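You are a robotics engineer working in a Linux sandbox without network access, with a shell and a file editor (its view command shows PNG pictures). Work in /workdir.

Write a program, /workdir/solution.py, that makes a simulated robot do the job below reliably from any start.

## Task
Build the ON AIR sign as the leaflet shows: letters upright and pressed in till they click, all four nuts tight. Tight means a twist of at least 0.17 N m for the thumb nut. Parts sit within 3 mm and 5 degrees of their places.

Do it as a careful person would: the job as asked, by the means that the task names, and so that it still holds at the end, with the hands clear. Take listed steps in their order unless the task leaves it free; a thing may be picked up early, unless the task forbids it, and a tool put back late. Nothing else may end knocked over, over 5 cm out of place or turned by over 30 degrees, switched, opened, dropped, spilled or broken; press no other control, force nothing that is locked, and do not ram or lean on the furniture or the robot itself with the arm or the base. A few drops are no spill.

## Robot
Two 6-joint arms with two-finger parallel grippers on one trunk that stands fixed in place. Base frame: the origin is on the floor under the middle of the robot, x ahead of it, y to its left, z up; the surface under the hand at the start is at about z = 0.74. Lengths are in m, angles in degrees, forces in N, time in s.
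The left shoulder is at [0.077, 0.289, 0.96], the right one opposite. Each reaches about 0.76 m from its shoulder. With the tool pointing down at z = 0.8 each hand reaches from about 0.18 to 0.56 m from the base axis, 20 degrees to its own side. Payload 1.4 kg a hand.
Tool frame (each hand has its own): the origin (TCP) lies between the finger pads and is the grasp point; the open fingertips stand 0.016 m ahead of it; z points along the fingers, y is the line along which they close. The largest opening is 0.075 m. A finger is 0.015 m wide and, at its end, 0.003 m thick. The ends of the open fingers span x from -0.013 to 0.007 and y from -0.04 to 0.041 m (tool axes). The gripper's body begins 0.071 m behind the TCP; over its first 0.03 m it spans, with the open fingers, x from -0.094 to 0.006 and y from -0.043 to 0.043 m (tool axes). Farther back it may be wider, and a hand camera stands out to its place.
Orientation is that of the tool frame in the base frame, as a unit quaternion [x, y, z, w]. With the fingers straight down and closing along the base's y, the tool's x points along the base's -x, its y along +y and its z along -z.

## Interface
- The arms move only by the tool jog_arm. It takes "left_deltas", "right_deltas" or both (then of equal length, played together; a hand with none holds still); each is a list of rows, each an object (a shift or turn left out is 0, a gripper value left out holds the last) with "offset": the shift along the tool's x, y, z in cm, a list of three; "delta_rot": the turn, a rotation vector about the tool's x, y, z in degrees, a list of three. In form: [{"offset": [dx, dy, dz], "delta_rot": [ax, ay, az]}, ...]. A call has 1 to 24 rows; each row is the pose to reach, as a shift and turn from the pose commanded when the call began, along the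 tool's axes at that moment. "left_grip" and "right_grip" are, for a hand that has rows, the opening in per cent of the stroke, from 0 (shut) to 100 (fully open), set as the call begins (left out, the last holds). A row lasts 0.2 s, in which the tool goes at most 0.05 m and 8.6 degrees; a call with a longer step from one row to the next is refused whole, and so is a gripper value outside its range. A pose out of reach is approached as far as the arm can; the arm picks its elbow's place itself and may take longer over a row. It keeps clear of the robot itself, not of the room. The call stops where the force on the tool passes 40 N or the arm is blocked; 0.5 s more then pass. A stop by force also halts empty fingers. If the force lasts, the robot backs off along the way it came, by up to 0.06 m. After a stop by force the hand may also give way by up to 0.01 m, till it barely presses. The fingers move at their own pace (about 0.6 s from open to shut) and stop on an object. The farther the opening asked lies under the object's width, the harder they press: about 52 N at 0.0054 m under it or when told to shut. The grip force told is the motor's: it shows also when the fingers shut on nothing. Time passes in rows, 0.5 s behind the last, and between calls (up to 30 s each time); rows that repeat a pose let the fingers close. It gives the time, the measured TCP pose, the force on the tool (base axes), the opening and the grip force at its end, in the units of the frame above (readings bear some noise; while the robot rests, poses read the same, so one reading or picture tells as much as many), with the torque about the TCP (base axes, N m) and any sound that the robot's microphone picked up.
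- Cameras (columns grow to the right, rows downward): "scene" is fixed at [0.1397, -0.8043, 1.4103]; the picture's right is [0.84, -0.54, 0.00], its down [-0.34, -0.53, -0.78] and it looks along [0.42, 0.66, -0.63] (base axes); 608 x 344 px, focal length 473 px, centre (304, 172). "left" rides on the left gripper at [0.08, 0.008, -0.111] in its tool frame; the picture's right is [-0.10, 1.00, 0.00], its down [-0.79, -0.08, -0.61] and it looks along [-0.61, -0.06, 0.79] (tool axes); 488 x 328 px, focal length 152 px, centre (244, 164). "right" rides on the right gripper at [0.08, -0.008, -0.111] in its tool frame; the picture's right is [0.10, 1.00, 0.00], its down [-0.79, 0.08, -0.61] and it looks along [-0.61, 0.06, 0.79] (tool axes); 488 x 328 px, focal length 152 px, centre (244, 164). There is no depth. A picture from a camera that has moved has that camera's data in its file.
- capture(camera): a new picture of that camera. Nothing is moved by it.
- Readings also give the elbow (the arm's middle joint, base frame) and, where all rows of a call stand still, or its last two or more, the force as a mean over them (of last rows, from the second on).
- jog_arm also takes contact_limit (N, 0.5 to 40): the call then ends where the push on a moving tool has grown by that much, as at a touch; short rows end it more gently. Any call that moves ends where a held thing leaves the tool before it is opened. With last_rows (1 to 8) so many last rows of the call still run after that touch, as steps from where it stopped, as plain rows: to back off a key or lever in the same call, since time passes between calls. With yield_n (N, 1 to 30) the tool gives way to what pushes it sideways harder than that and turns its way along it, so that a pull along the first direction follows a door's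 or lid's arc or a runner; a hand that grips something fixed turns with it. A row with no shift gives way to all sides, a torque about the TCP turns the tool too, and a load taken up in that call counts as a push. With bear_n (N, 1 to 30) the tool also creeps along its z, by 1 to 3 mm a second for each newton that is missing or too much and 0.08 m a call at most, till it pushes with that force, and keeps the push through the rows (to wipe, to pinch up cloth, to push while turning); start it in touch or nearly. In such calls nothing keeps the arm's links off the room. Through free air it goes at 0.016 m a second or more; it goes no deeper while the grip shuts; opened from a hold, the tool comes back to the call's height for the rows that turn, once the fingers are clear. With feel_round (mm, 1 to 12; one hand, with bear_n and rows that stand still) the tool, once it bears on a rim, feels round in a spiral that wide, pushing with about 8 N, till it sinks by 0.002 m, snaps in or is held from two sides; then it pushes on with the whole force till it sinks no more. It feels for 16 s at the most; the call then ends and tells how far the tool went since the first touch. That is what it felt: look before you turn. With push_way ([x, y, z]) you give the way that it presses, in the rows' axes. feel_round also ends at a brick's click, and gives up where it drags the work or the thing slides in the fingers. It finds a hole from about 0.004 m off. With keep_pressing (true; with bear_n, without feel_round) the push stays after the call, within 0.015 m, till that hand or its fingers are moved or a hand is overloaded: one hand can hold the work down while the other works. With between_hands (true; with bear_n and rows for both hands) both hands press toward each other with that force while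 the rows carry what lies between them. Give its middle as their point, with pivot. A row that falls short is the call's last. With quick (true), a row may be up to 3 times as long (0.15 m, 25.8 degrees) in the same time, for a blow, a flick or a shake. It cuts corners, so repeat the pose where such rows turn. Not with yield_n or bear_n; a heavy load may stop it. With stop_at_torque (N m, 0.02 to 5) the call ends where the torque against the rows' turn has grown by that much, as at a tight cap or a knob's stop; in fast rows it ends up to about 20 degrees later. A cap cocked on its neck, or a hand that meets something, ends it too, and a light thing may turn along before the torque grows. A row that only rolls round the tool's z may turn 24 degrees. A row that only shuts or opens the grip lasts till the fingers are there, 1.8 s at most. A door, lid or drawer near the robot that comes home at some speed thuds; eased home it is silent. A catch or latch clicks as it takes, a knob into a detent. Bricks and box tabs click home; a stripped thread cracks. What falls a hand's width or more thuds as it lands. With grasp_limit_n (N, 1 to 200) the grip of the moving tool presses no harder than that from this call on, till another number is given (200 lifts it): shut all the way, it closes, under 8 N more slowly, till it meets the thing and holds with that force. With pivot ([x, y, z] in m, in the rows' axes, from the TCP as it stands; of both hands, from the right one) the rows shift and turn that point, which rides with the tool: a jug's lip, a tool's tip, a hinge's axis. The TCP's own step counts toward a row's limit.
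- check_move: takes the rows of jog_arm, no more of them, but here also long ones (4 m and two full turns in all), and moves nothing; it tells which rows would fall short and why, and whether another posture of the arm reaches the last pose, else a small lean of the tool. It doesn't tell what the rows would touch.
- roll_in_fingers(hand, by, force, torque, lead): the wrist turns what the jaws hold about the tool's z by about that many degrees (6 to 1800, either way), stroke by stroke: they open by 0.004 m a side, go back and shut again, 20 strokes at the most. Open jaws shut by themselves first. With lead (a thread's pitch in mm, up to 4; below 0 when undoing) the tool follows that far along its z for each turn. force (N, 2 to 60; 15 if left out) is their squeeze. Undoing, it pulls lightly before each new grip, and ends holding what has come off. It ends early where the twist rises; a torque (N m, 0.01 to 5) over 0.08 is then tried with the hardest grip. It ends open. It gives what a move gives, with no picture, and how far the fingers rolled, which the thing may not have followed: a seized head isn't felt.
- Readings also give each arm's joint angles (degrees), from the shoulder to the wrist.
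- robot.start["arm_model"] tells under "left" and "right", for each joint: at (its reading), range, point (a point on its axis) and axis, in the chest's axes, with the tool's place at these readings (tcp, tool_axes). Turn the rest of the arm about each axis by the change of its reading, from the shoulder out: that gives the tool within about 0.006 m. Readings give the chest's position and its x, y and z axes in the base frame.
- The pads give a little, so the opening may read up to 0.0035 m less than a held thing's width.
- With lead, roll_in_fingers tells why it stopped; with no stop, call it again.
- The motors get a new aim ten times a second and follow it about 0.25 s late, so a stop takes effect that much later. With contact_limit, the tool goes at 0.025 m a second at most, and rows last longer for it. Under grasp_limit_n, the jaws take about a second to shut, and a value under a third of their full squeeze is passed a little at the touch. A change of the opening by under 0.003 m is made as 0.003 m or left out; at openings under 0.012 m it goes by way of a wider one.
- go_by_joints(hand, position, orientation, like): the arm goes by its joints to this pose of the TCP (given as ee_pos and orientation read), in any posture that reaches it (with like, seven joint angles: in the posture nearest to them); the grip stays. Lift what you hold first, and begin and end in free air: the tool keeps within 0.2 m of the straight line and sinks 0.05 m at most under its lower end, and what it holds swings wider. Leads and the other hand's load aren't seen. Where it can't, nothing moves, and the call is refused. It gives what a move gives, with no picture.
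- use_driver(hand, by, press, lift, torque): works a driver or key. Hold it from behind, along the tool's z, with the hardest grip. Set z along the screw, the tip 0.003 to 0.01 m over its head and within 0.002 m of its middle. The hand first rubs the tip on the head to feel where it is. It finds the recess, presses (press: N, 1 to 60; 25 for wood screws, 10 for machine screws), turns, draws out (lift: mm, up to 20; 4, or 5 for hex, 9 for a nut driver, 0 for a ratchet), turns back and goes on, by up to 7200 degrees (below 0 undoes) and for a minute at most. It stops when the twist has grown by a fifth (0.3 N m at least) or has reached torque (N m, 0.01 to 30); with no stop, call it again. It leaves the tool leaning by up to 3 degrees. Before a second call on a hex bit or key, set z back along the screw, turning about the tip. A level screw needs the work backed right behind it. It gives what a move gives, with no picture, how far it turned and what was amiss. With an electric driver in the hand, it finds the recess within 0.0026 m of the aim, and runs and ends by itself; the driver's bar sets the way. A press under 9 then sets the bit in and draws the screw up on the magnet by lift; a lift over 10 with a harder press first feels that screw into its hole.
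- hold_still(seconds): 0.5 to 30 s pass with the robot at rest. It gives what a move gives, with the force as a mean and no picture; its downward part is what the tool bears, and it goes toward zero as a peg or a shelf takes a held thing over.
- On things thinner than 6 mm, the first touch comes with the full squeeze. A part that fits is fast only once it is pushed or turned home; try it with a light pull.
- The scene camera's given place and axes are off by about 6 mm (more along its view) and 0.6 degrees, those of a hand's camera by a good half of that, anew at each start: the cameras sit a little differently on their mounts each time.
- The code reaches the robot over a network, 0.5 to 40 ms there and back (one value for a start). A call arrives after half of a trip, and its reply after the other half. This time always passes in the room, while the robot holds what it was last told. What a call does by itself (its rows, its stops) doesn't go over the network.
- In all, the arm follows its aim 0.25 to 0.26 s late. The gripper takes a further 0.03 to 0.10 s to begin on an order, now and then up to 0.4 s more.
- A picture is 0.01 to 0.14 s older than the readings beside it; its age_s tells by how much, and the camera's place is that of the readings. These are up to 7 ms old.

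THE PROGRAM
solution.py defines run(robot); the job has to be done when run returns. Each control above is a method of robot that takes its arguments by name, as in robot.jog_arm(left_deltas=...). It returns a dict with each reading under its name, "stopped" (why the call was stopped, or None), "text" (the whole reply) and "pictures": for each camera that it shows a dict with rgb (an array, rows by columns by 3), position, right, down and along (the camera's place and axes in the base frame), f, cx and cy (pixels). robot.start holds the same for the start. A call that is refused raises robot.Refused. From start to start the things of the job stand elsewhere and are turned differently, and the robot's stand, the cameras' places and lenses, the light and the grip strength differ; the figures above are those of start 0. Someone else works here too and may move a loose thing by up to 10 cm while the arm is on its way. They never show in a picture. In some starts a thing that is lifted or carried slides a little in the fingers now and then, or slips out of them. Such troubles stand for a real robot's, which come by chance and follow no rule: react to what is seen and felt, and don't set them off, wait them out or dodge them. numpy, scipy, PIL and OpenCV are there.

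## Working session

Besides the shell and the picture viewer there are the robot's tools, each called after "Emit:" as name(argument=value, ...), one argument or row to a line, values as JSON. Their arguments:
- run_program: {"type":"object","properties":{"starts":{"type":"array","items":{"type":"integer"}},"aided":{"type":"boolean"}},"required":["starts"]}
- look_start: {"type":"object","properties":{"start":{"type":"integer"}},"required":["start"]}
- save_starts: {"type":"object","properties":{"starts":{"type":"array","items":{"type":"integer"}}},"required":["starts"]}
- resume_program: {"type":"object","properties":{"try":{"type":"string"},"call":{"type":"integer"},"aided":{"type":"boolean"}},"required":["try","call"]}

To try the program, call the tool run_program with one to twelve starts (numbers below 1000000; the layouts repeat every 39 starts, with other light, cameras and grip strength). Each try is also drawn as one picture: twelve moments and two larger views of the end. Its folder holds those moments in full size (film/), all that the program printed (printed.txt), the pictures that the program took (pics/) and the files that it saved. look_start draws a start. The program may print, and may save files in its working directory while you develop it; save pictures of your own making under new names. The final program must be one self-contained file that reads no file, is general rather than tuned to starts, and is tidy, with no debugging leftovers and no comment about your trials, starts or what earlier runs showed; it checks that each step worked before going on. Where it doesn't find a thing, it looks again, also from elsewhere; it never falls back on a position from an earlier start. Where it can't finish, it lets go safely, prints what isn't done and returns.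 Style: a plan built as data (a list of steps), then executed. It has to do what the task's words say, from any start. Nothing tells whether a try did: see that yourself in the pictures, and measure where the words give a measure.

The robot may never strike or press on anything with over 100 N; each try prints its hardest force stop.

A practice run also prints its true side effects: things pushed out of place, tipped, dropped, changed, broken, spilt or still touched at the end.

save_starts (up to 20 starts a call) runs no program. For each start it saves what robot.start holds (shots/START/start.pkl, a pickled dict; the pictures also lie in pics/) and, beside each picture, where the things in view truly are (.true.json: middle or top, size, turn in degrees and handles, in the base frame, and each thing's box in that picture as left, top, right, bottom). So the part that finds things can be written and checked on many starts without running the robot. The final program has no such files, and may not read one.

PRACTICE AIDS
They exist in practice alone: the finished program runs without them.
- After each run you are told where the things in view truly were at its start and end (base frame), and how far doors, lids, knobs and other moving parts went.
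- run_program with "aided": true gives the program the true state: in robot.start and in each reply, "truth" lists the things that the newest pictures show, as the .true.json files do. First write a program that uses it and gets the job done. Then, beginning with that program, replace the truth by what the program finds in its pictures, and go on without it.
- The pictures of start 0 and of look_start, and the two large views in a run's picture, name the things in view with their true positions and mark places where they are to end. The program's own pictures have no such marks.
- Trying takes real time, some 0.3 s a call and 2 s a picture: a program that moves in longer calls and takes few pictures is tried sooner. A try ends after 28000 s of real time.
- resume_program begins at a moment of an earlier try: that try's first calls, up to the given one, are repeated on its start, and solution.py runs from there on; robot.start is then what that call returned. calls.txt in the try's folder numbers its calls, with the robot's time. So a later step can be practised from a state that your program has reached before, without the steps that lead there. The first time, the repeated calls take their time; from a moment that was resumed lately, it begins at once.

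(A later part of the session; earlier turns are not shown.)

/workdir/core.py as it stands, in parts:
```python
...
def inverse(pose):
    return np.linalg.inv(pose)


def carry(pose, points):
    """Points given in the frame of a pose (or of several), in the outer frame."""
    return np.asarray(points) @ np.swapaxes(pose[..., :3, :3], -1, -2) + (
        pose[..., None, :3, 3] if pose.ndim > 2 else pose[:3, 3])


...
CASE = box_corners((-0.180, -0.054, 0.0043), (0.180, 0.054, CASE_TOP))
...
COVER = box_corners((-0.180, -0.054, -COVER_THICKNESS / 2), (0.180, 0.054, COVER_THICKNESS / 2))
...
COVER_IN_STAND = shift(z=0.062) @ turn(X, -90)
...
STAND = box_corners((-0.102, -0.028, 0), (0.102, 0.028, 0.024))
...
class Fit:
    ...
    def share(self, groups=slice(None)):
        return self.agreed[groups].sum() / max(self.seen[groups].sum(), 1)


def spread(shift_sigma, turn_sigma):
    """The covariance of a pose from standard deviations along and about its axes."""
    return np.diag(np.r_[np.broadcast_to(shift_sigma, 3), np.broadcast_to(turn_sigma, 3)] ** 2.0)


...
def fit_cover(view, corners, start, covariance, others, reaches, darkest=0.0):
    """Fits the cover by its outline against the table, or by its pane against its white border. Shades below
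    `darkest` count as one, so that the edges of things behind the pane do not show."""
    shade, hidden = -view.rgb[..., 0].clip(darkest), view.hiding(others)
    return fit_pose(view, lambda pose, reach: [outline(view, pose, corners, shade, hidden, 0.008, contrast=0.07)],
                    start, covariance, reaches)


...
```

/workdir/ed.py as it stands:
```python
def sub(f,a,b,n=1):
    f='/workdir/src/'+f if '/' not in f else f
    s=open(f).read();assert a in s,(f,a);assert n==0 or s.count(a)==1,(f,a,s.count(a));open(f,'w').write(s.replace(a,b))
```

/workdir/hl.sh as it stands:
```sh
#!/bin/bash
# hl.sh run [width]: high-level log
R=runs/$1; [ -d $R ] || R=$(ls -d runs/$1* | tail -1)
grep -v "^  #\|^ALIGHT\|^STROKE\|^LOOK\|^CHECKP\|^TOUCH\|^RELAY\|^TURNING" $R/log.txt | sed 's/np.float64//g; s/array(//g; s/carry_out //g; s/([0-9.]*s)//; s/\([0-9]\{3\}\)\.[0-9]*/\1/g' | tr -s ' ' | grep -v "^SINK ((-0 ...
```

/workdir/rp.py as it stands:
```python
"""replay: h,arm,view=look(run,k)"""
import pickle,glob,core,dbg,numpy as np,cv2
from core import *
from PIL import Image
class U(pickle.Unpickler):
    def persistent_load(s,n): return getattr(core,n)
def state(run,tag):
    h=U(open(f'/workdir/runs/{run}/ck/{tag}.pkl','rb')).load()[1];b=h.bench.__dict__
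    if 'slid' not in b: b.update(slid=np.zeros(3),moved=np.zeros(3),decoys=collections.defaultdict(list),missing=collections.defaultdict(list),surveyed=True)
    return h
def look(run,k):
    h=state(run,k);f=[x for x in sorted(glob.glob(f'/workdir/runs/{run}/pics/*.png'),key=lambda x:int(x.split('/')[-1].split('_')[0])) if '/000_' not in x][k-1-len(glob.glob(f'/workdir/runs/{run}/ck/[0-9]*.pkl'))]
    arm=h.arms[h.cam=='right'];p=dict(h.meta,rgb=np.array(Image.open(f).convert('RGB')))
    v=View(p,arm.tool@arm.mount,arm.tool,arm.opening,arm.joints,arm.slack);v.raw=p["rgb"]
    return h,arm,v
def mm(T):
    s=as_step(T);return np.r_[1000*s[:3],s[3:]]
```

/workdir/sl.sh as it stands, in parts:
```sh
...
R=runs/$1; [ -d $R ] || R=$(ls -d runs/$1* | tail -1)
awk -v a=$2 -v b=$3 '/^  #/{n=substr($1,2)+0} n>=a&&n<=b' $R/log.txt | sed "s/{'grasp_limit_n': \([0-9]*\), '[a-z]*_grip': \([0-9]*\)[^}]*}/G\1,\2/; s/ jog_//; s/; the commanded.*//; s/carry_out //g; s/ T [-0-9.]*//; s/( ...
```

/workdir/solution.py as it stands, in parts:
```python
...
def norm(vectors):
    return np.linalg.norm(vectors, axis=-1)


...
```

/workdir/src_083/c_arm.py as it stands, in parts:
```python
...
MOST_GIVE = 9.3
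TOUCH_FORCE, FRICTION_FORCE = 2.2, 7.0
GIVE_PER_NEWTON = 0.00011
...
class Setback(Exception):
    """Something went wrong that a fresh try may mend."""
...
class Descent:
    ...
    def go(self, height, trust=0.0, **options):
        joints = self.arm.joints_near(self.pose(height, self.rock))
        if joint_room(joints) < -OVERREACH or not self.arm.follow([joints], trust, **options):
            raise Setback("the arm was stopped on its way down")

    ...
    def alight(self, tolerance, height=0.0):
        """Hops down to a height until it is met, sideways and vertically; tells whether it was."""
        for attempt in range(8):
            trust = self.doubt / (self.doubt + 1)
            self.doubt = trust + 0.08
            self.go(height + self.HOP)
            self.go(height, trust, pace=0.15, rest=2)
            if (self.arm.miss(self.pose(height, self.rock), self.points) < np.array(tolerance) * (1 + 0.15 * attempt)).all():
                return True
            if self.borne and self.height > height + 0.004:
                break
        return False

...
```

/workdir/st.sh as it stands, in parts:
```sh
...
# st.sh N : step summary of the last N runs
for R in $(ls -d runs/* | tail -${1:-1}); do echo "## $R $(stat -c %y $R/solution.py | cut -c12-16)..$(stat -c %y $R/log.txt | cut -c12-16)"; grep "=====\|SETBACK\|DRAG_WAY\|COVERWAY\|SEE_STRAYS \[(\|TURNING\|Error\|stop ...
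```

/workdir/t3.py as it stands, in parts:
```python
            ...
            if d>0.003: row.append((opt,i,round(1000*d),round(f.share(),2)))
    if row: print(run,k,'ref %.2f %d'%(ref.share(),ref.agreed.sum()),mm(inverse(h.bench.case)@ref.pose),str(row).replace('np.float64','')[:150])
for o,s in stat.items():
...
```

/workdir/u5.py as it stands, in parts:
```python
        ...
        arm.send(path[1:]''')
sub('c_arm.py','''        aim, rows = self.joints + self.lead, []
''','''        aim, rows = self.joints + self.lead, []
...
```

```bash
cd /workdir; ./hl.sh 085_start108 210 | grep -v "^DRAG_WAY ('.', \[[0-9., ]*\]))" | grep -v "^COVER \|^PICK\|^LOWER" | head -120
```

```text
RECOVERED [('I', [429, 433], 4), ('R', [739, 231], 4), ('sleeve', [480, -213], 5), ('sleeve', [346, -299], 5), ('nut', [298, -131], 6), ('nut', [298, -216], 6), ('nut', [631, -135], 5), ('sleeve', [543, -300], 
=====STEP 3 press in the letter A cpu 14 real 42 sim 399
DRAG_WAY ('A', [0.66, 0.09]), (13.7), 'right', 'tilt 56', [ -0., -120])) 
MAKE_ROOM True slid [ 1.32 220 0. ] moved [-0. 0. 0.] stand [588 217 740 0. 0. 89.66] TRUE cover case []
DRAG_WAY ('A', [0.66, 0.09]), (31.0), 'right', 'tilt 63', [ -0., -30.])) 
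DRAG_WAY ('A', [0.66, 0.09]), (31.0), 'right', 'tilt 63', [ -0., -30.])) 
DRAG_WAY ('A', [0.66, 0.09]), (48.7), 'left', 'tilt 42', [ 0., 150])) 
DRAG_WAY ('A', [0.66, 0.09]), (48.7), 'left', 'tilt 42', [ 0., 150])) 
DRAG_WAY ('A', [0.66, 0.09]), (48.7), 'left', 'tilt 42', [ 0., 150])) 
DRAG_WAY ('A', [0.66, 0.09]), (48.7), 'left', 'tilt 42', [ 0., 150])) 
DRAG_WAY ('A', [0.66, 0.09]), (12.9), 'right', 'tilt 56', [ -0., -120])) 
SETBACK the cover has been moved < fetch bring_near make_room make_room pinch_cover
RECOVERED [('I', [431, 430], 2), ('R', [739, 230], 3), ('sleeve', [480, -213], 5), ('sleeve', [347, -299], 3), ('nut', [297, -132], 6), ('nut', [298, -216], 3), ('nut', [629, -139], 7), ('sleeve', [541, -301], 
DRAG_WAY ('A', [0.66, 0.1 ]), (23.9), 'right', 'tilt 56', [ -0., -135])) 
DRAG_WAY ('A', [0.66, 0.1 ]), (23.9), 'right', 'tilt 56', [ -0., -135])) 
DRAG_WAY ('A', [0.66, 0.1 ]), (47.2), 'left', 'tilt 42', [ 0., 150])) 
DRAG_WAY ('A', [0.66, 0.1 ]), (47.2), 'left', 'tilt 42', [ 0., 150])) 
DRAG_WAY ('A', [0.66, 0.1 ]), (47.2), 'left', 'tilt 42', [ 0., 150])) 
DRAG_WAY ('A', [0.66, 0.1 ]), (19.3), 'right', 'tilt 56', [ -0., -135])) 
MAKE_ROOM False slid [ 1.32 220 0. ] moved [-0. 0. 0.] stand [586 209 740 0. 0. 89.3 ] TRUE cover case []
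SETBACK the arm was stopped on its way down < g touch g alight go
RECOVERED [('I', [431, 429], 4), ('R', [739, 229], 4), ('sleeve', [479, -215], 6), ('sleeve', [345, -302], 4), ('nut', [298, -133], 5), ('nut', [298, -219], 5), ('nut', [628, -139], 7), ('sleeve', [541, -302], 
DRAG_WAY ('A', [0.66, 0.1 ]), (32.4), 'right', 'tilt 56', [ -0., -135])) 
DRAG_WAY ('A', [0.66, 0.1 ]), (32.4), 'right', 'tilt 56', [ -0., -135])) 
MAKE_ROOM False slid [ 1.32 220 0. ] moved [-0. 0. 0.] stand [586 211 740 0. 0. 88.57] TRUE cover case []
SETBACK the A is not where it was < fit_letter fetch g pick find
RECOVERED [('I', [430, 432], 4), ('R', [742, 227], 4), ('sleeve', [478, -217], 6), ('sleeve', [345, -301], 5), ('nut', [298, -133], 1), ('nut', [296, -219], 4), ('nut', [630, -140], 6), ('sleeve', [541, -302], 
MAKE_ROOM False slid [ 1.32 220 0. ] moved [-0. 0. 0.] stand [584 197 740 0. 0. 87.49] TRUE cover case []
SETBACK no A can be reached < fit_letter fetch bring_near
RECOVERED [('I', [431, 430], 5), ('R', [739, 228], 4), ('sleeve', [480, -215], 6), ('sleeve', [345, -301], 4), ('nut', [297, -132], 4), ('nut', [297, -218], 4), ('nut', [629, -139], 4), ('sleeve', [543, -301], 
DRAG_WAY ('A', [0.66, 0.1 ]), (44.8), 'right', 'tilt 63', [ -0., -30.])) 
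DRAG_WAY ('A', [0.66, 0.1 ]), (44.8), 'right', 'tilt 63', [ -0., -30.])) 
MAKE_ROOM False slid [ 1.32 220 0. ] moved [-0. 0. 0.] stand [585 197 740 0. 0. 88.68] TRUE cover case []
DRAG_WAY ('A', [0.66, 0.07]), (20.9), 'right', 'tilt 49', [ -0., -120])) 
DRAG_WAY ('A', [0.66, 0.07]), (20.9), 'right', 'tilt 49', [ -0., -120])) 
MAKE_ROOM False slid [ 1.32 220 0. ] moved [-0. 0. 0.] stand [585 197 740 0. 0. 88.68] TRUE cover case []
SETBACK nothing was felt where something should be < fetch bring_near drag g touch
RECOVERED [('I', [431, 429], 3), ('R', [740, 228], 3), ('sleeve', [479, -214], 8), ('sleeve', [344, -302], 4), ('nut', [297, -133], 5), ('nut', [296, -219], 5), ('nut', [629, -138], 7), ('sleeve', [542, -303], 
DRAG_WAY ('A', [0.66, 0.1 ]), (49.9), 'right', 'tilt 63', [ -0., -30.])) 
DRAG_WAY ('A', [0.66, 0.1 ]), (49.9), 'right', 'tilt 63', [ -0., -30.])) 
MAKE_ROOM False slid [ 1.32 220 0. ] moved [-0. 0. 0.] stand [586 196 740 0. 0. 87.93] TRUE cover case []
DRAG_WAY ('A', [0.66, 0.07]), (23.5), 'right', 'tilt 56', [ -0., -120])) 
DRAG_WAY ('A', [0.66, 0.07]), (23.5), 'right', 'tilt 56', [ -0., -120])) 
MAKE_ROOM False slid [ 1.32 220 0. ] moved [-0. 0. 0.] stand [586 196 740 0. 0. 87.93] TRUE cover case []
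SETBACK nothing was felt where something should be < fetch bring_near drag g touch
RECOVERED [('I', [430, 431], 3), ('R', [738, 229], 3), ('sleeve', [484, -219], 6), ('sleeve', [346, -302], 3), ('nut', [298, -133], 6), ('nut', [298, -219], 5), ('nut', [627, -139], 5), ('sleeve', [540, -300], 
DRAG_WAY ('A', [0.66, 0.1 ]), (13.0), 'left', 'tilt 49', [ 0., 135])) 
DRAG_WAY ('A', [0.66, 0.1 ]), (16.2), 'left', 'tilt 49', [ 0., 165])) 
DRAG_WAY ('A', [0.66, 0.1 ]), (32.3), 'left', 'tilt 49', [ 0., 90.])) 
DRAG_WAY ('A', [0.66, 0.1 ]), (32.3), 'left', 'tilt 49', [ 0., 90.])) 
DRAG_WAY ('A', [0.66, 0.1 ]), (32.3), 'left', 'tilt 49', [ 0., 90.])) 
MAKE_ROOM True slid [ 2.55 79.96 0. ] moved [-16. 0.35 0. ] stand [566 13.03 740 0. 0. 88.17] TRUE cover case []
DRAG_WAY ('A', [0.66, 0.1 ]), (11.7), 'left', 'tilt 49', [ 0., 135])) 
TAKE ('left', 'A', 40, [656 , 224, 740]), 'lean 0') 
PUT_DOWN ([483 , 239, 749]), 'lean 0', 'tool lean 41') 
TAKE ('left', 'A', 17, [483, 240, 741]), 'lean 0') 
=====STEP 4 press in the letter I cpu 207 real 739 sim 1221
TAKE ('left', 'I', 17, [431 , 429 , 741]), 'lean 0') 
=====STEP 5 press in the letter R cpu 209 real 789 sim 1287
DRAG_WAY ('R', [0.74, 0.23]), (2.9), 'left', 'tilt 49', [-30., 0.])) 
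TAKE ('left', 'R', 46, [707 , 230, 740]), 'lean 0') 
PUT_DOWN ([344, 15.1 , 749]), 'lean 0', 'tool lean 46') 
TAKE ('right', 'R', 0, [341, 16.42, 740]), 'lean 0') 
=====STEP 6 put a sleeve on stud 1 cpu 219 real 887 sim 1407
TAKE ('right', 'sleeve', 0, [ 544, -215, 739]), 'lean 0') 
PUT_DOWN ([341, 18.63, 750 ]), 'lean 0', 'tool lean 0') 
TAKE ('left', 'sleeve', 0, [341, 17.36, 741]), 'lean 0') 
=====STEP 7 put a sleeve on stud 2 cpu 224 real 955 sim 1490
TAKE ('right', 'sleeve', 0, [ 477, -215, 740]), 'lean 0') 
SETBACK the arm was stopped on its way: stopped in row 20 (right hand): the held thing left the tool; the commanded pose is now the measured one < fetch g put_down travel go
SEE_STRAY_RING [('sleeve', [329 , -0.7 , 749]), 'lean 93', 2)] 
RECOVERED [('sleeve', [344, -302], 4), ('nut', [297, -133], 5), ('nut', [297, -219], 5), ('nut', [627, -139], 4), ('sleeve', [540, -300], 4), ('nut', [587, -271], 4), ('sleeve', [332, 9], 2)]
INSPECT ('sleeve', [330, 0.26, 749]), 'lean 91', []) 
SALVAGE_WAY ('left', 49, 0.018) 
INSPECT ('sleeve', [329, 0.05, 749]), 'lean 88', []) 
SALVAGE_WAY ('left', 46, 0.018) 
TAKE ('left', 'sleeve', 46, [329, -4.18, 751 ]), 'lean 88') 
SETBACK the arm was stopped on its way: stopped in row 6 (left hand): the held thing left the tool; the commanded pose is now the measured one < set_aside g put_down travel go
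SEE_STRAY_RING [('sleeve', [332, 52.73, 749]), 'lean 90', 2)] 
RECOVERED [('sleeve', [343, -304], 3), ('nut', [297, -135], 4), ('nut', [296, -221], 4), ('nut', [633, -143], 3), ('sleeve', [540, -302], 5), ('nut', [589, -272], 6), ('sleeve', [328, 61], 2)]
INSPECT ('sleeve', [330, 53.09, 749]), 'lean 89', []) 
SALVAGE_WAY ('left', 49, 0.018) 
INSPECT ('sleeve', [331, 50.66, 749]), 'lean 89', []) 
SALVAGE_WAY ('left', 49, 0.018) 
TAKE ('left', 'sleeve', 49, [322, 65.92, 752]), 'lean 89') 
SETBACK the arm was stopped on its way: stopped in row 6 (left hand): the held thing left the tool; the commanded pose is now the measured one < set_aside g put_down travel go
SEE_STRAY_RING [('sleeve', [310, 95.81, 749]), 'lean 90', 2)] 
RECOVERED [('sleeve', [345, -304], 3), ('nut', [298, -134], 6), ('nut', [297, -220], 3), ('nut', [631, -142], 4), ('sleeve', [540, -302], 4), ('nut', [586, -270], 3), ('sleeve', [316, 87], 2)]
INSPECT ('sleeve', [308, 95.23, 749]), 'lean 90', []) 
SALVAGE_WAY ('left', 49, 0.018) 
INSPECT ('sleeve', [310, 90.84, 749]), 'lean 91', []) 
SALVAGE_WAY ('left', 49, 0.018) 
TAKE ('left', 'sleeve', 49, [311, 89.45, 752]), 'lean 91') 
PUT_DOWN ([297, 94.95, 750 ]), 'lean 0', 'tool lean 40') 
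TAKE ('left', 'sleeve', 0, [295, 93.8 , 741]), 'lean 0') 
=====STEP 8 put a sleeve on stud 3 cpu 310 real 1278 sim 1864
TAKE ('right', 'sleeve', 0, [ 344, -301, 741]), 'lean 0') 
=====STEP 9 put a sleeve on stud 4 cpu 312 real 1318 sim 1908
TAKE ('right', 'sleeve', 0, [ 541, -303, 740]), 'lean 0') 
=====STEP 10 lay the cover over the studs cpu 314 real 1353 sim 1948
COVERWAY left [ 0. -46.72 0. 29.58 110 110 ] 12
=====STEP 11 tighten a nut on stud 1 cpu 317 real 1420 sim 2013
TAKE ('left', 'nut', 0, [ 295, -134 , 741]), 'lean 0') 
SINK ((-0.008, -0.011), (-4.9), (3.81)) 
=====STEP 12 tighten a nut on stud 2 cpu 319 real 1472 sim 2056
TAKE ('right', 'nut', 0, [ 296, -218, 741]), 'lean 0') 
PUT_DOWN ([342, 21.31, 747 ]), 'lean 0', 'tool lean 0') 
TAKE ('left', 'nut', 0, [342, 21.2 , 741]), 'lean 0') 
SINK ((-0.008, -0.011), (-5.4), (4.92)) 
=====STEP 13 tighten a nut on stud 3 cpu 322 real 1560 sim 2143
TAKE ('right', 'nut', 0, [ 586, -270, 739]), 'lean 0') 
SINK ((-0.008, -0.011), (-4.4), (5.14)) 
=====STEP 14 tighten a nut on stud 4 cpu 324 real 1612 sim 2192
DRAG_WAY ('nut', [ 0.63, -0.14])) 
DRAG_WAY ('nut', [ 0.63, -0.14])) 
MAKE_ROOM False slid [0. 0. 0.] moved [-16. 0.35 0. ] stand [591 -67.97 740 0. 0. 99.22] TRUE cover case []
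SETBACK no nut can be reached < fit_nut fetch bring_near
SEE_STRAY_RING [('nut', [ 709, -115, 747 ]), 'lean 0', 4)] 
RECOVERED [('nut', [710, -116], 4)]
INSPECT ('nut', [ 712, -115, 747]), 'lean 1', []) 
```

View /workdir/runs/085_start108/film.png

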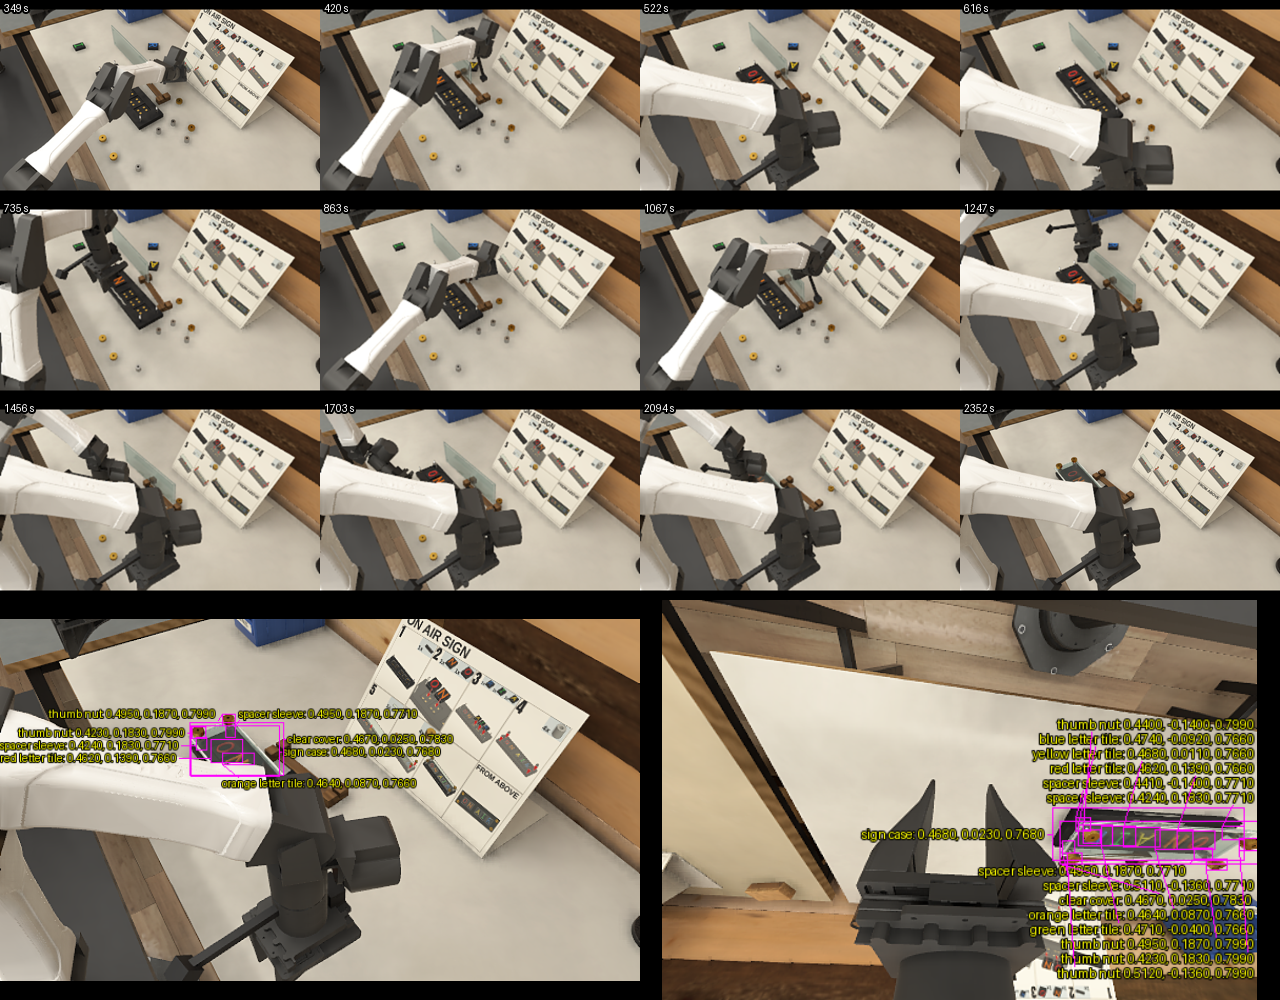

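```bash
cd /workdir && ./hl.sh 085_start108 210 | grep -v "^DRAG_WAY ('.', \[[0-9., ]*\]))" | grep -v "^COVER \|^PICK\|^LOWER" | tail -n +121; n=$(grep -n "=====STEP 15" runs/085_start108/log.txt | cut -d: -f1); tail -n +$n runs/085_start108/log.txt | cut -c1-170; grep -n -B14 "SETBACK the arm was stopped on its way down" runs/085_start108/log.txt | cut -c1-260
```

```text
TAKE ('right', 'nut', 46, [ 718, -114, 738 ]), 'lean 0') 
PUT_DOWN ([ 483, -219, 747 ]), 'lean 0', 'tool lean 46') 
TAKE ('right', 'nut', 0, [ 479, -220, 740]), 'lean 0') 
SINK ((-0.008, -0.011), (-6.0), (4.44)) 
=====STEP 15 leave the cover's stand where it stood cpu 338 real 1749 sim 2330
=====STEP 15 leave the cover's stand where it stood cpu 338 real 1749 sim 2330.6
CHECKPOINT s15 1225
  #1226 2333.6 jog_ r n=11  [ 588.6 -134.1  819.6] F [-0.1, 0.1, 0.9] w 0.0296 T -0.02 
  #1227 2334.7 jog_ r n=1 {'grasp_limit_n': 200, 'right_grip': 55.99999999999999} [ 588.4 -134.5  818.3] F [0.22, -0.17, 0.34] w 0.0414 T 0.0 
  #1228 2335.8 jog_ r n=3  [ 587.3 -137.2  791.8] F [1.5, -0.1, 0.2] w 0.0414 T 0.01 
  #1229 2337.6 jog_ r n=6  [ 586.9 -137.   779.1] F [-3.34, -1.23, 0.63] w 0.0414 T -0.04 
ALIGHT (True, array([1.18, 1.02])) (1.9s)
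  #1230 2338.9 jog_ r n=1 {'grasp_limit_n': 35, 'right_grip': 0.0} [ 588.5 -136.8  779.7] F [-0.66, -0.45, 0.28] w 0.0233 T 0.03 
  #1231 2342.4 jog_ r n=15  [580.4 -75.8 779.5] F [-2.73, -1.55, 0.45] w 0.0233 T 0.04 
  #1232 2343.4 jog_ r n=1 {'grasp_limit_n': 200, 'right_grip': 55.99999999999999} [580.6 -75.7 777.9] F [-2.7, -1.72, 0.38] w 0.0422 T 0.02 
  #1233 2345.1 jog_ r n=6  [580.4 -76.8 812.2] F [0.1, -0.3, -0.6] w 0.0422 T 0.0 
  #1234 2346.7 jog_ r n=5  [576.6  -6.7 868.1] F [-3.9, -2.13, 0.06] w 0.0422 T 0.02 
  #1235 capture 251
LOOK  (0.5s)
  #1236 2352.1 jog_ r n=18  [ 287.2 -416.1  927.8] F [1.09, -0.31, 0.41] w 0.0422 T -0.01 
148-  #281 563.7 jog_ r n=3  [618.8  97.5 791. ] F [-13.1, -5.4, 0.9] w 0.0 T 0.05 
149-  #282 566.4 jog_ r n=11  [615.8  95.  771.3] F [-14.54, -7.4, 4.25] w 0.0 T -0.05 
150-  #283 567.5 jog_ r n=3  [630.9 102.5 828.4] F [2.4, 0.6, -0.7] w 0.0 T 0.03 
151-  #284 569.7 jog_ r n=8  [620.5  96.8 781.6] F [-12.05, -5.58, 2.35] w 0.0 T -0.01 
152-  #285 570.8 jog_ r n=3  [615.4  95.1 783. ] F [-13.2, -5.4, 0.4] w 0.0 T 0.0 
153-  #286 573.9 jog_ r n=13  [616.8  95.4 780.4] F [-24.89, -12.24, 7.87] w 0.0 T 0.01 
154-  #287 575.1 jog_ r n=3  [613.3  95.6 777.8] F [-16.0, -7.8, 2.0] w 0.0 T 0.05 
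155-  #288 578.0 jog_ r n=12  [615.8  94.5 771.1] F [-15.89, -7.62, 3.72] w 0.0 T -0.02 
156-  #289 579.1 jog_ r n=3  [628.9 102.4 822.6] F [3.0, 1.4, -0.7] w 0.0 T 0.01 
157-  #290 581.2 jog_ r n=8  [613.1  93.8 771.3] F [-24.13, -11.51, 6.44] w 0.0 T -0.03 
158-  #291 582.5 jog_ r n=3  [627.  102.  816.3] F [0.9, 0.2, -1.1] w 0.0 T 0.0 
159-  #292 584.6 jog_ r n=8  [615.3  94.3 771.2] F [-25.66, -11.8, 6.22] w 0.0 T -0.03 
160-  #293 585.8 jog_ r n=3  [621.8  99.9 802.2] F [-6.8, -3.8, 0.4] w 0.0 T -0.01 
161-  #294 587.6 jog_ r n=8  [620.2  99.  784.6] F [1.8, 0.8, -0.3] w 0.0 T 0.03 stopped in row 7 (right hand): the force on the tool passed its limit at 40 N (the readings are from after the stop); the commanded pose is now the measured one
162:SETBACK the arm was stopped on its way down < g touch g alight go
```

```bash
cd /workdir && grep -n -B12 -A7 "^TAKE ('left', 'sleeve', 4[69]" runs/085_start108/log.txt | grep -v capture | sed "s/{'grasp_limit_n': \([0-9]*\), '[a-z]*_grip': \([0-9]*\)[^}]*}/G\1,\2/; s/ jog_//; s/; the commanded.*//; s/ T [-0-9.]*//; s/([0-9.]*s)//; s/np.float64//g; s/array//g" | tr -s ' ' | cut -c1-170; grep -c . runs/085_start108/log.txt
```

```text
1012- #803 1605.8 l n=3 [326.9 17.9 773. ] F [-1.6, -1.0, 0.7] w 0.0359 
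1013- #804 1607.7 l n=7 [325.6 17.7 758. ] F [0.24, 0.34, 0.85] w 0.0359 
1014-ALIGHT (True, ([2.37, 1.57])) 
1015- #805 1609.4 l n=6 [325.6 17.4 755.4] F [-1.64, 3.26, 6.42] w 0.0355 
1016-SINK ((-0.005, -0.009, -0.013), (2.6), (6.42)) 
1017-TOUCH left None h 2.6 toolxy [-0.2 -2.37] yaw -0.8 rock 1.0 elbow 119 
1018- #806 1610.5 l n=3 [331.3 22.5 775. ] F [-0.5, 0.0, -0.9] w 0.0359 
1019- #807 1612.5 l n=7 [329.9 22.2 759.4] F [-0.17, -0.1, 1.1] w 0.0359 
1020-ALIGHT (True, ([0.51, 0.15])) 
1021- #808 1614.0 l n=1 G35,0 [329.2 22.8 758.6] F [-0.09, 0.11, 0.59] w 0.0155 
1023-LOOK case [ 0.02 -0.11 0.12 -0.02] held sleeve [-6.07 -0.12 19.53] in case [ 12.35 -145.27 12.03] lean 88.1 
1024:TAKE ('left', 'sleeve', 46, ([329.05, -4.18, 751.6 ]), 'lean 88') 
1025- #810 1616.0 l n=22 [335.3 21.6 825.4] F [-0.5, 1.3, -0.8] w 0.0 stopped in row 6 (left hand): the held thing left the tool
1026-SETBACK the arm was stopped on its way: stopped in row 6 (left hand): the held thing left the tool
1027-CHECKPOINT r810 810
1028- #811 1617.3 l n=4 [335.9 22.1 847.3] F [0.0, 0.5, -0.9] w 0.0 
1029- #812 1621.7 l n=19 [261.3 420.7 926.6] F [0.52, 0.3, -0.39] w 0.0 
1030- #813 1623.0 l n=4 [248.4 418.9 928.7] F [1.19, 0.73, -0.1] w 0.0 
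--
1083- #846 1703.0 l n=3 [321.8 67.6 769.4] F [-0.8, 2.2, 1.2] w 0.0359 
1084- #847 1705.0 l n=7 [320.8 68.7 754.1] F [0.39, -0.17, 1.1] w 0.0359 
1085-ALIGHT (True, ([2.08, 1.36])) 
1086- #848 1706.7 l n=6 [320.8 68.4 750.7] F [-5.97, 7.74, 13.91] w 0.0359 
1087-SINK ((-0.005, -0.009, -0.013), (3.0), (13.91)) 
1088-TOUCH left None h 3.0 toolxy [ 0.93 -1.22] yaw 0.2 rock 1.5 elbow 152 
1089- #849 1707.8 l n=3 [322.2 70.8 773.5] F [1.2, -0.6, -1.0] w 0.0359 
1090- #850 1709.8 l n=7 [317.2 74. 756. ] F [0.21, 0.08, 0.72] w 0.0359 
1091-ALIGHT (True, ([1.32, 0.11])) 
1092- #851 1711.3 l n=1 G35,0 [317.1 74.3 754.9] F [-0.21, 0.03, 0.61] w 0.0155 
1094-LOOK held sleeve [7.63 0. 5.26] in case [ -57.72 -151.45 12.04] lean 89.1 
1095:TAKE ('left', 'sleeve', 49, ([322.59, 65.92, 752.04]), 'lean 89') 
1096- #853 1713.0 l n=24 [319.8 73.2 844.8] F [-1.0, -0.8, -1.8] w 0.0 stopped in row 6 (left hand): the held thing left the tool
1097-SETBACK the arm was stopped on its way: stopped in row 6 (left hand): the held thing left the tool
1098-CHECKPOINT r853 853
1099- #854 1716.5 l n=15 [262.4 420.2 924.5] F [-0.91, -0.9, -0.43] w 0.0 
1100- #855 1718.0 l n=5 [253. 393.8 929.9] F [1.36, 0.92, 0.41] w 0.0 
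1102-LOOK case [ 0.41 -1.55 -0.1 -0.1 ] 
--
1153- #888 1798.0 l n=3 [296.3 110. 766.7] F [0.8, 0.4, 0.6] w 0.0359 
1154- #889 1799.5 l n=5 [299. 108. 753.9] F [-0.17, 0.75, 1.18] w 0.0359 
1155-ALIGHT (True, ([1.57, 1.13])) 
1156- #890 1801.2 l n=6 [299.7 106.7 750.5] F [-8.18, 9.94, 18.11] w 0.0359 
1157-SINK ((-0.005, -0.009, -0.013), (3.4), (18.11)) 
1158-TOUCH left None h 3.4 toolxy [ 0.03 -0.03] yaw 0.1 rock -1.2 elbow 160 
1159- #891 1802.4 l n=3 [293.5 114.7 769.8] F [-0.6, 0.2, -1.3] w 0.0359 
1160- #892 1804.1 l n=6 [296.2 112.2 756.2] F [-0.99, 0.14, 0.12] w 0.0359 
1161-ALIGHT (True, ([1.59, 0.26])) 
1162- #893 1805.7 l n=1 G35,0 [296.4 112.2 756.2] F [-0.37, 0.26, 0.21] w 0.0155 
1164-LOOK held sleeve [-3.05 -0.06 19.49] in case [ -81.63 -159.88 12.32] lean 90.6 
1165:TAKE ('left', 'sleeve', 49, ([311.92, 89.45, 752.61]), 'lean 91') 
1166- #895 1811.2 l n=24 [279.2 114.2 892.4] F [-1.2, 0.0, 0.0] w 0.0155 
1167- #896 1814.0 l n=11 [294. 113.9 781.1] F [-1.2, 0.1, 0.2] w 0.0155 
1169-LOOK case [-0.61 -0.06 -0.99 -0.05] held sleeve [-2.31 -0.13 20.21] in case [ -88.77 -175.63 24.5 ] lean 1.9 
1170- #898 1815.3 l n=3 [297.5 112.9 782.9] F [-0.9, -0.3, 0.6] w 0.0155 
1171- #899 1817.0 l n=6 [296.4 113.2 767.9] F [-0.08, -0.09, 0.35] w 0.0155 
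1172-ALIGHT (True, ([0.24, 0.08])) 
1743
```

```bash
cd /workdir && cat > u23.py <<'E'
import glob,re,numpy as np
n=0
for f in sorted(glob.glob('runs/07[019]*/log.txt')+glob.glob('runs/08*/log.txt')):
    L=open(f).read().split('\n')
    for i,l in enumerate(L):
        if l.startswith('ALIGHT'):
            n+=1;j=i-1;m=0
            while j>0 and L[j].startswith('  #') and i-j<17:
                g=re.search(r' F \[([^\]]*)\]',L[j])
                if g:
                    F=np.array([float(x) for x in g.group(1).split(',')])
                    if np.hypot(*F[:2])>2*F[2]: m=max(m,np.hypot(*F[:2]))
                j-=1
                if l.startswith('ALIGHT (True') and i-j>2: break
            if m>8: print(f.split('/')[1],round(m,1),l[:50],L[i-1][:70])
print(n)
E
python3 u23.py 2>&1 | tail -20; cat > u22.py <<'E'
from rp import *
np.set_printoptions(precision=1,suppress=True,linewidth=200)
r='085_start108'
L=open(f'runs/{r}/log.txt').read().split('\n');k=0;ks=[]
for l in L:
    if ' capture ' in l: k=int(l.split()[-1])
    if l.startswith('RECOVERED'): ks.append(k)
for k1 in ks[1:4]:
    h=state(r,k1);b=h.bench;print('round',k1,mm(b.stand))
    for k in range(k1-11,k1+1):
        _,arm,v=look(r,k);hiding=[carry(b.case,CASE),carry(b.rack,STAND)]
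        fit=fit_cover(v,COVER,b.stand@COVER_IN_STAND,spread((0.012,0.002,0.006),(2,2,0.7)),hiding,(12,8,5,3,2,1.5))
        if fit.agreed.sum()>=15: print('  ',k,int(fit.agreed.sum()),round(float(fit.share()),2),mm(inverse(b.stand@COVER_IN_STAND)@fit.pose))
E
python3 u22.py 2>&1 | tail -40
```

```text
3893
round 28 [592.6 225.  740.    0.    0.   89.8]
   17 22 0.67 [-11.2  -2.1   4.    0.8  -0.2   0.9]
   18 65 0.94 [-7.6  1.9  8.4 -7.   0.3  1.1]
   19 73 0.87 [-13.2   1.7   4.   -1.9   0.3   1. ]
   20 63 0.86 [-4.5  0.9  4.6 -1.9  0.1  1. ]
   21 27 0.96 [-7.2  0.5  3.8 -1.2 -0.2  0.1]
   22 71 0.95 [-12.7   3.1   6.1  -8.7  -0.8   0.5]
   23 81 0.84 [-6.2  4.2  3.2 -9.  -0.5  1.1]
   26 80 0.82 [-8.3  2.6  3.3 -0.7  0.7  1.3]
   27 40 0.93 [-1.3  0.7  4.1 -1.1 -0.6 -0. ]
   28 33 0.87 [-1.8  0.2  4.3  1.8  2.4  0.1]
round 42 [586.9 209.3 740.    0.    0.   89.3]
   31 28 0.38 [-6.6  1.6  4.8 -4.2 -5.3  1.2]
   32 71 0.91 [ 2.   0.9  0.1 -2.   0.3  0.8]
   33 93 0.92 [ 2.1  2.6 -0.1 -1.3  0.9  1.2]
   34 74 0.89 [10.3  1.9  0.7 -1.7  0.7  1.3]
   35 23 0.82 [ 4.6  0.4  2.5 -0.9  0.3 -0. ]
   36 37 0.74 [-1.8  2.9  3.5 -9.2 -0.9  0.7]
   39 50 0.52 [-0.1 -0.3  3.   1.4  1.7  0.3]
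   40 74 0.75 [-8.6  0.6  1.7 -1.6 -0.2  0.1]
   41 66 0.92 [-9.6  0.5  3.3 -0.4  0.1  0. ]
   42 67 0.82 [-3.7  2.6 -0.6 -9.3 -0.2  0.6]
round 59 [586.4 211.1 740.    0.    0.   88.6]
   49 75 0.99 [-10.6   2.3   1.7  -8.3   0.3   1.3]
   50 78 0.94 [-19.5   1.9   1.8  -5.8   0.7   1.2]
   51 15 0.43 [-9.6  0.8  7.9 -2.9 -2.8  0.3]
   52 53 0.79 [ 0.3  0.3 -3.  -2.5  0.3  0.6]
   53 64 0.83 [-14.4   6.   -2.   -8.    0.8   1.4]
   54 69 0.82 [-18.1   4.    2.   -8.5   0.1   1. ]
   57 66 0.8 [-20.3   1.4  -4.8  -0.8   0.5   0.7]
   59 41 0.76 [-8.   4.  -0.5 -8.2  1.1  1.5]
```

```bash
cd /workdir && cat > t_ed.py <<'E'
from ed import sub
sub('c_arm.py','''            self.go(height, trust, pace=0.15, rest=2)
''','''            self.go(height, trust, pace=0.15, rest=2)
            if norm(self.arm.force[:2]) > max(BUMP_FORCE, 2 * self.arm.force[2]):
                raise Setback("the arm is held back on its way down")
''')
sub('c_arm.py','''TOUCH_FORCE, FRICTION_FORCE = 2.2, 7.0''','''TOUCH_FORCE, FRICTION_FORCE, BUMP_FORCE = 2.2, 7.0, 11.0''')
E
python3 t_ed.py
rm -rf src_086; cp -r src src_086; python3 build.py dev.py xc.py xr.py; cp solution.py sol_086.py
```

```text
import ok
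```

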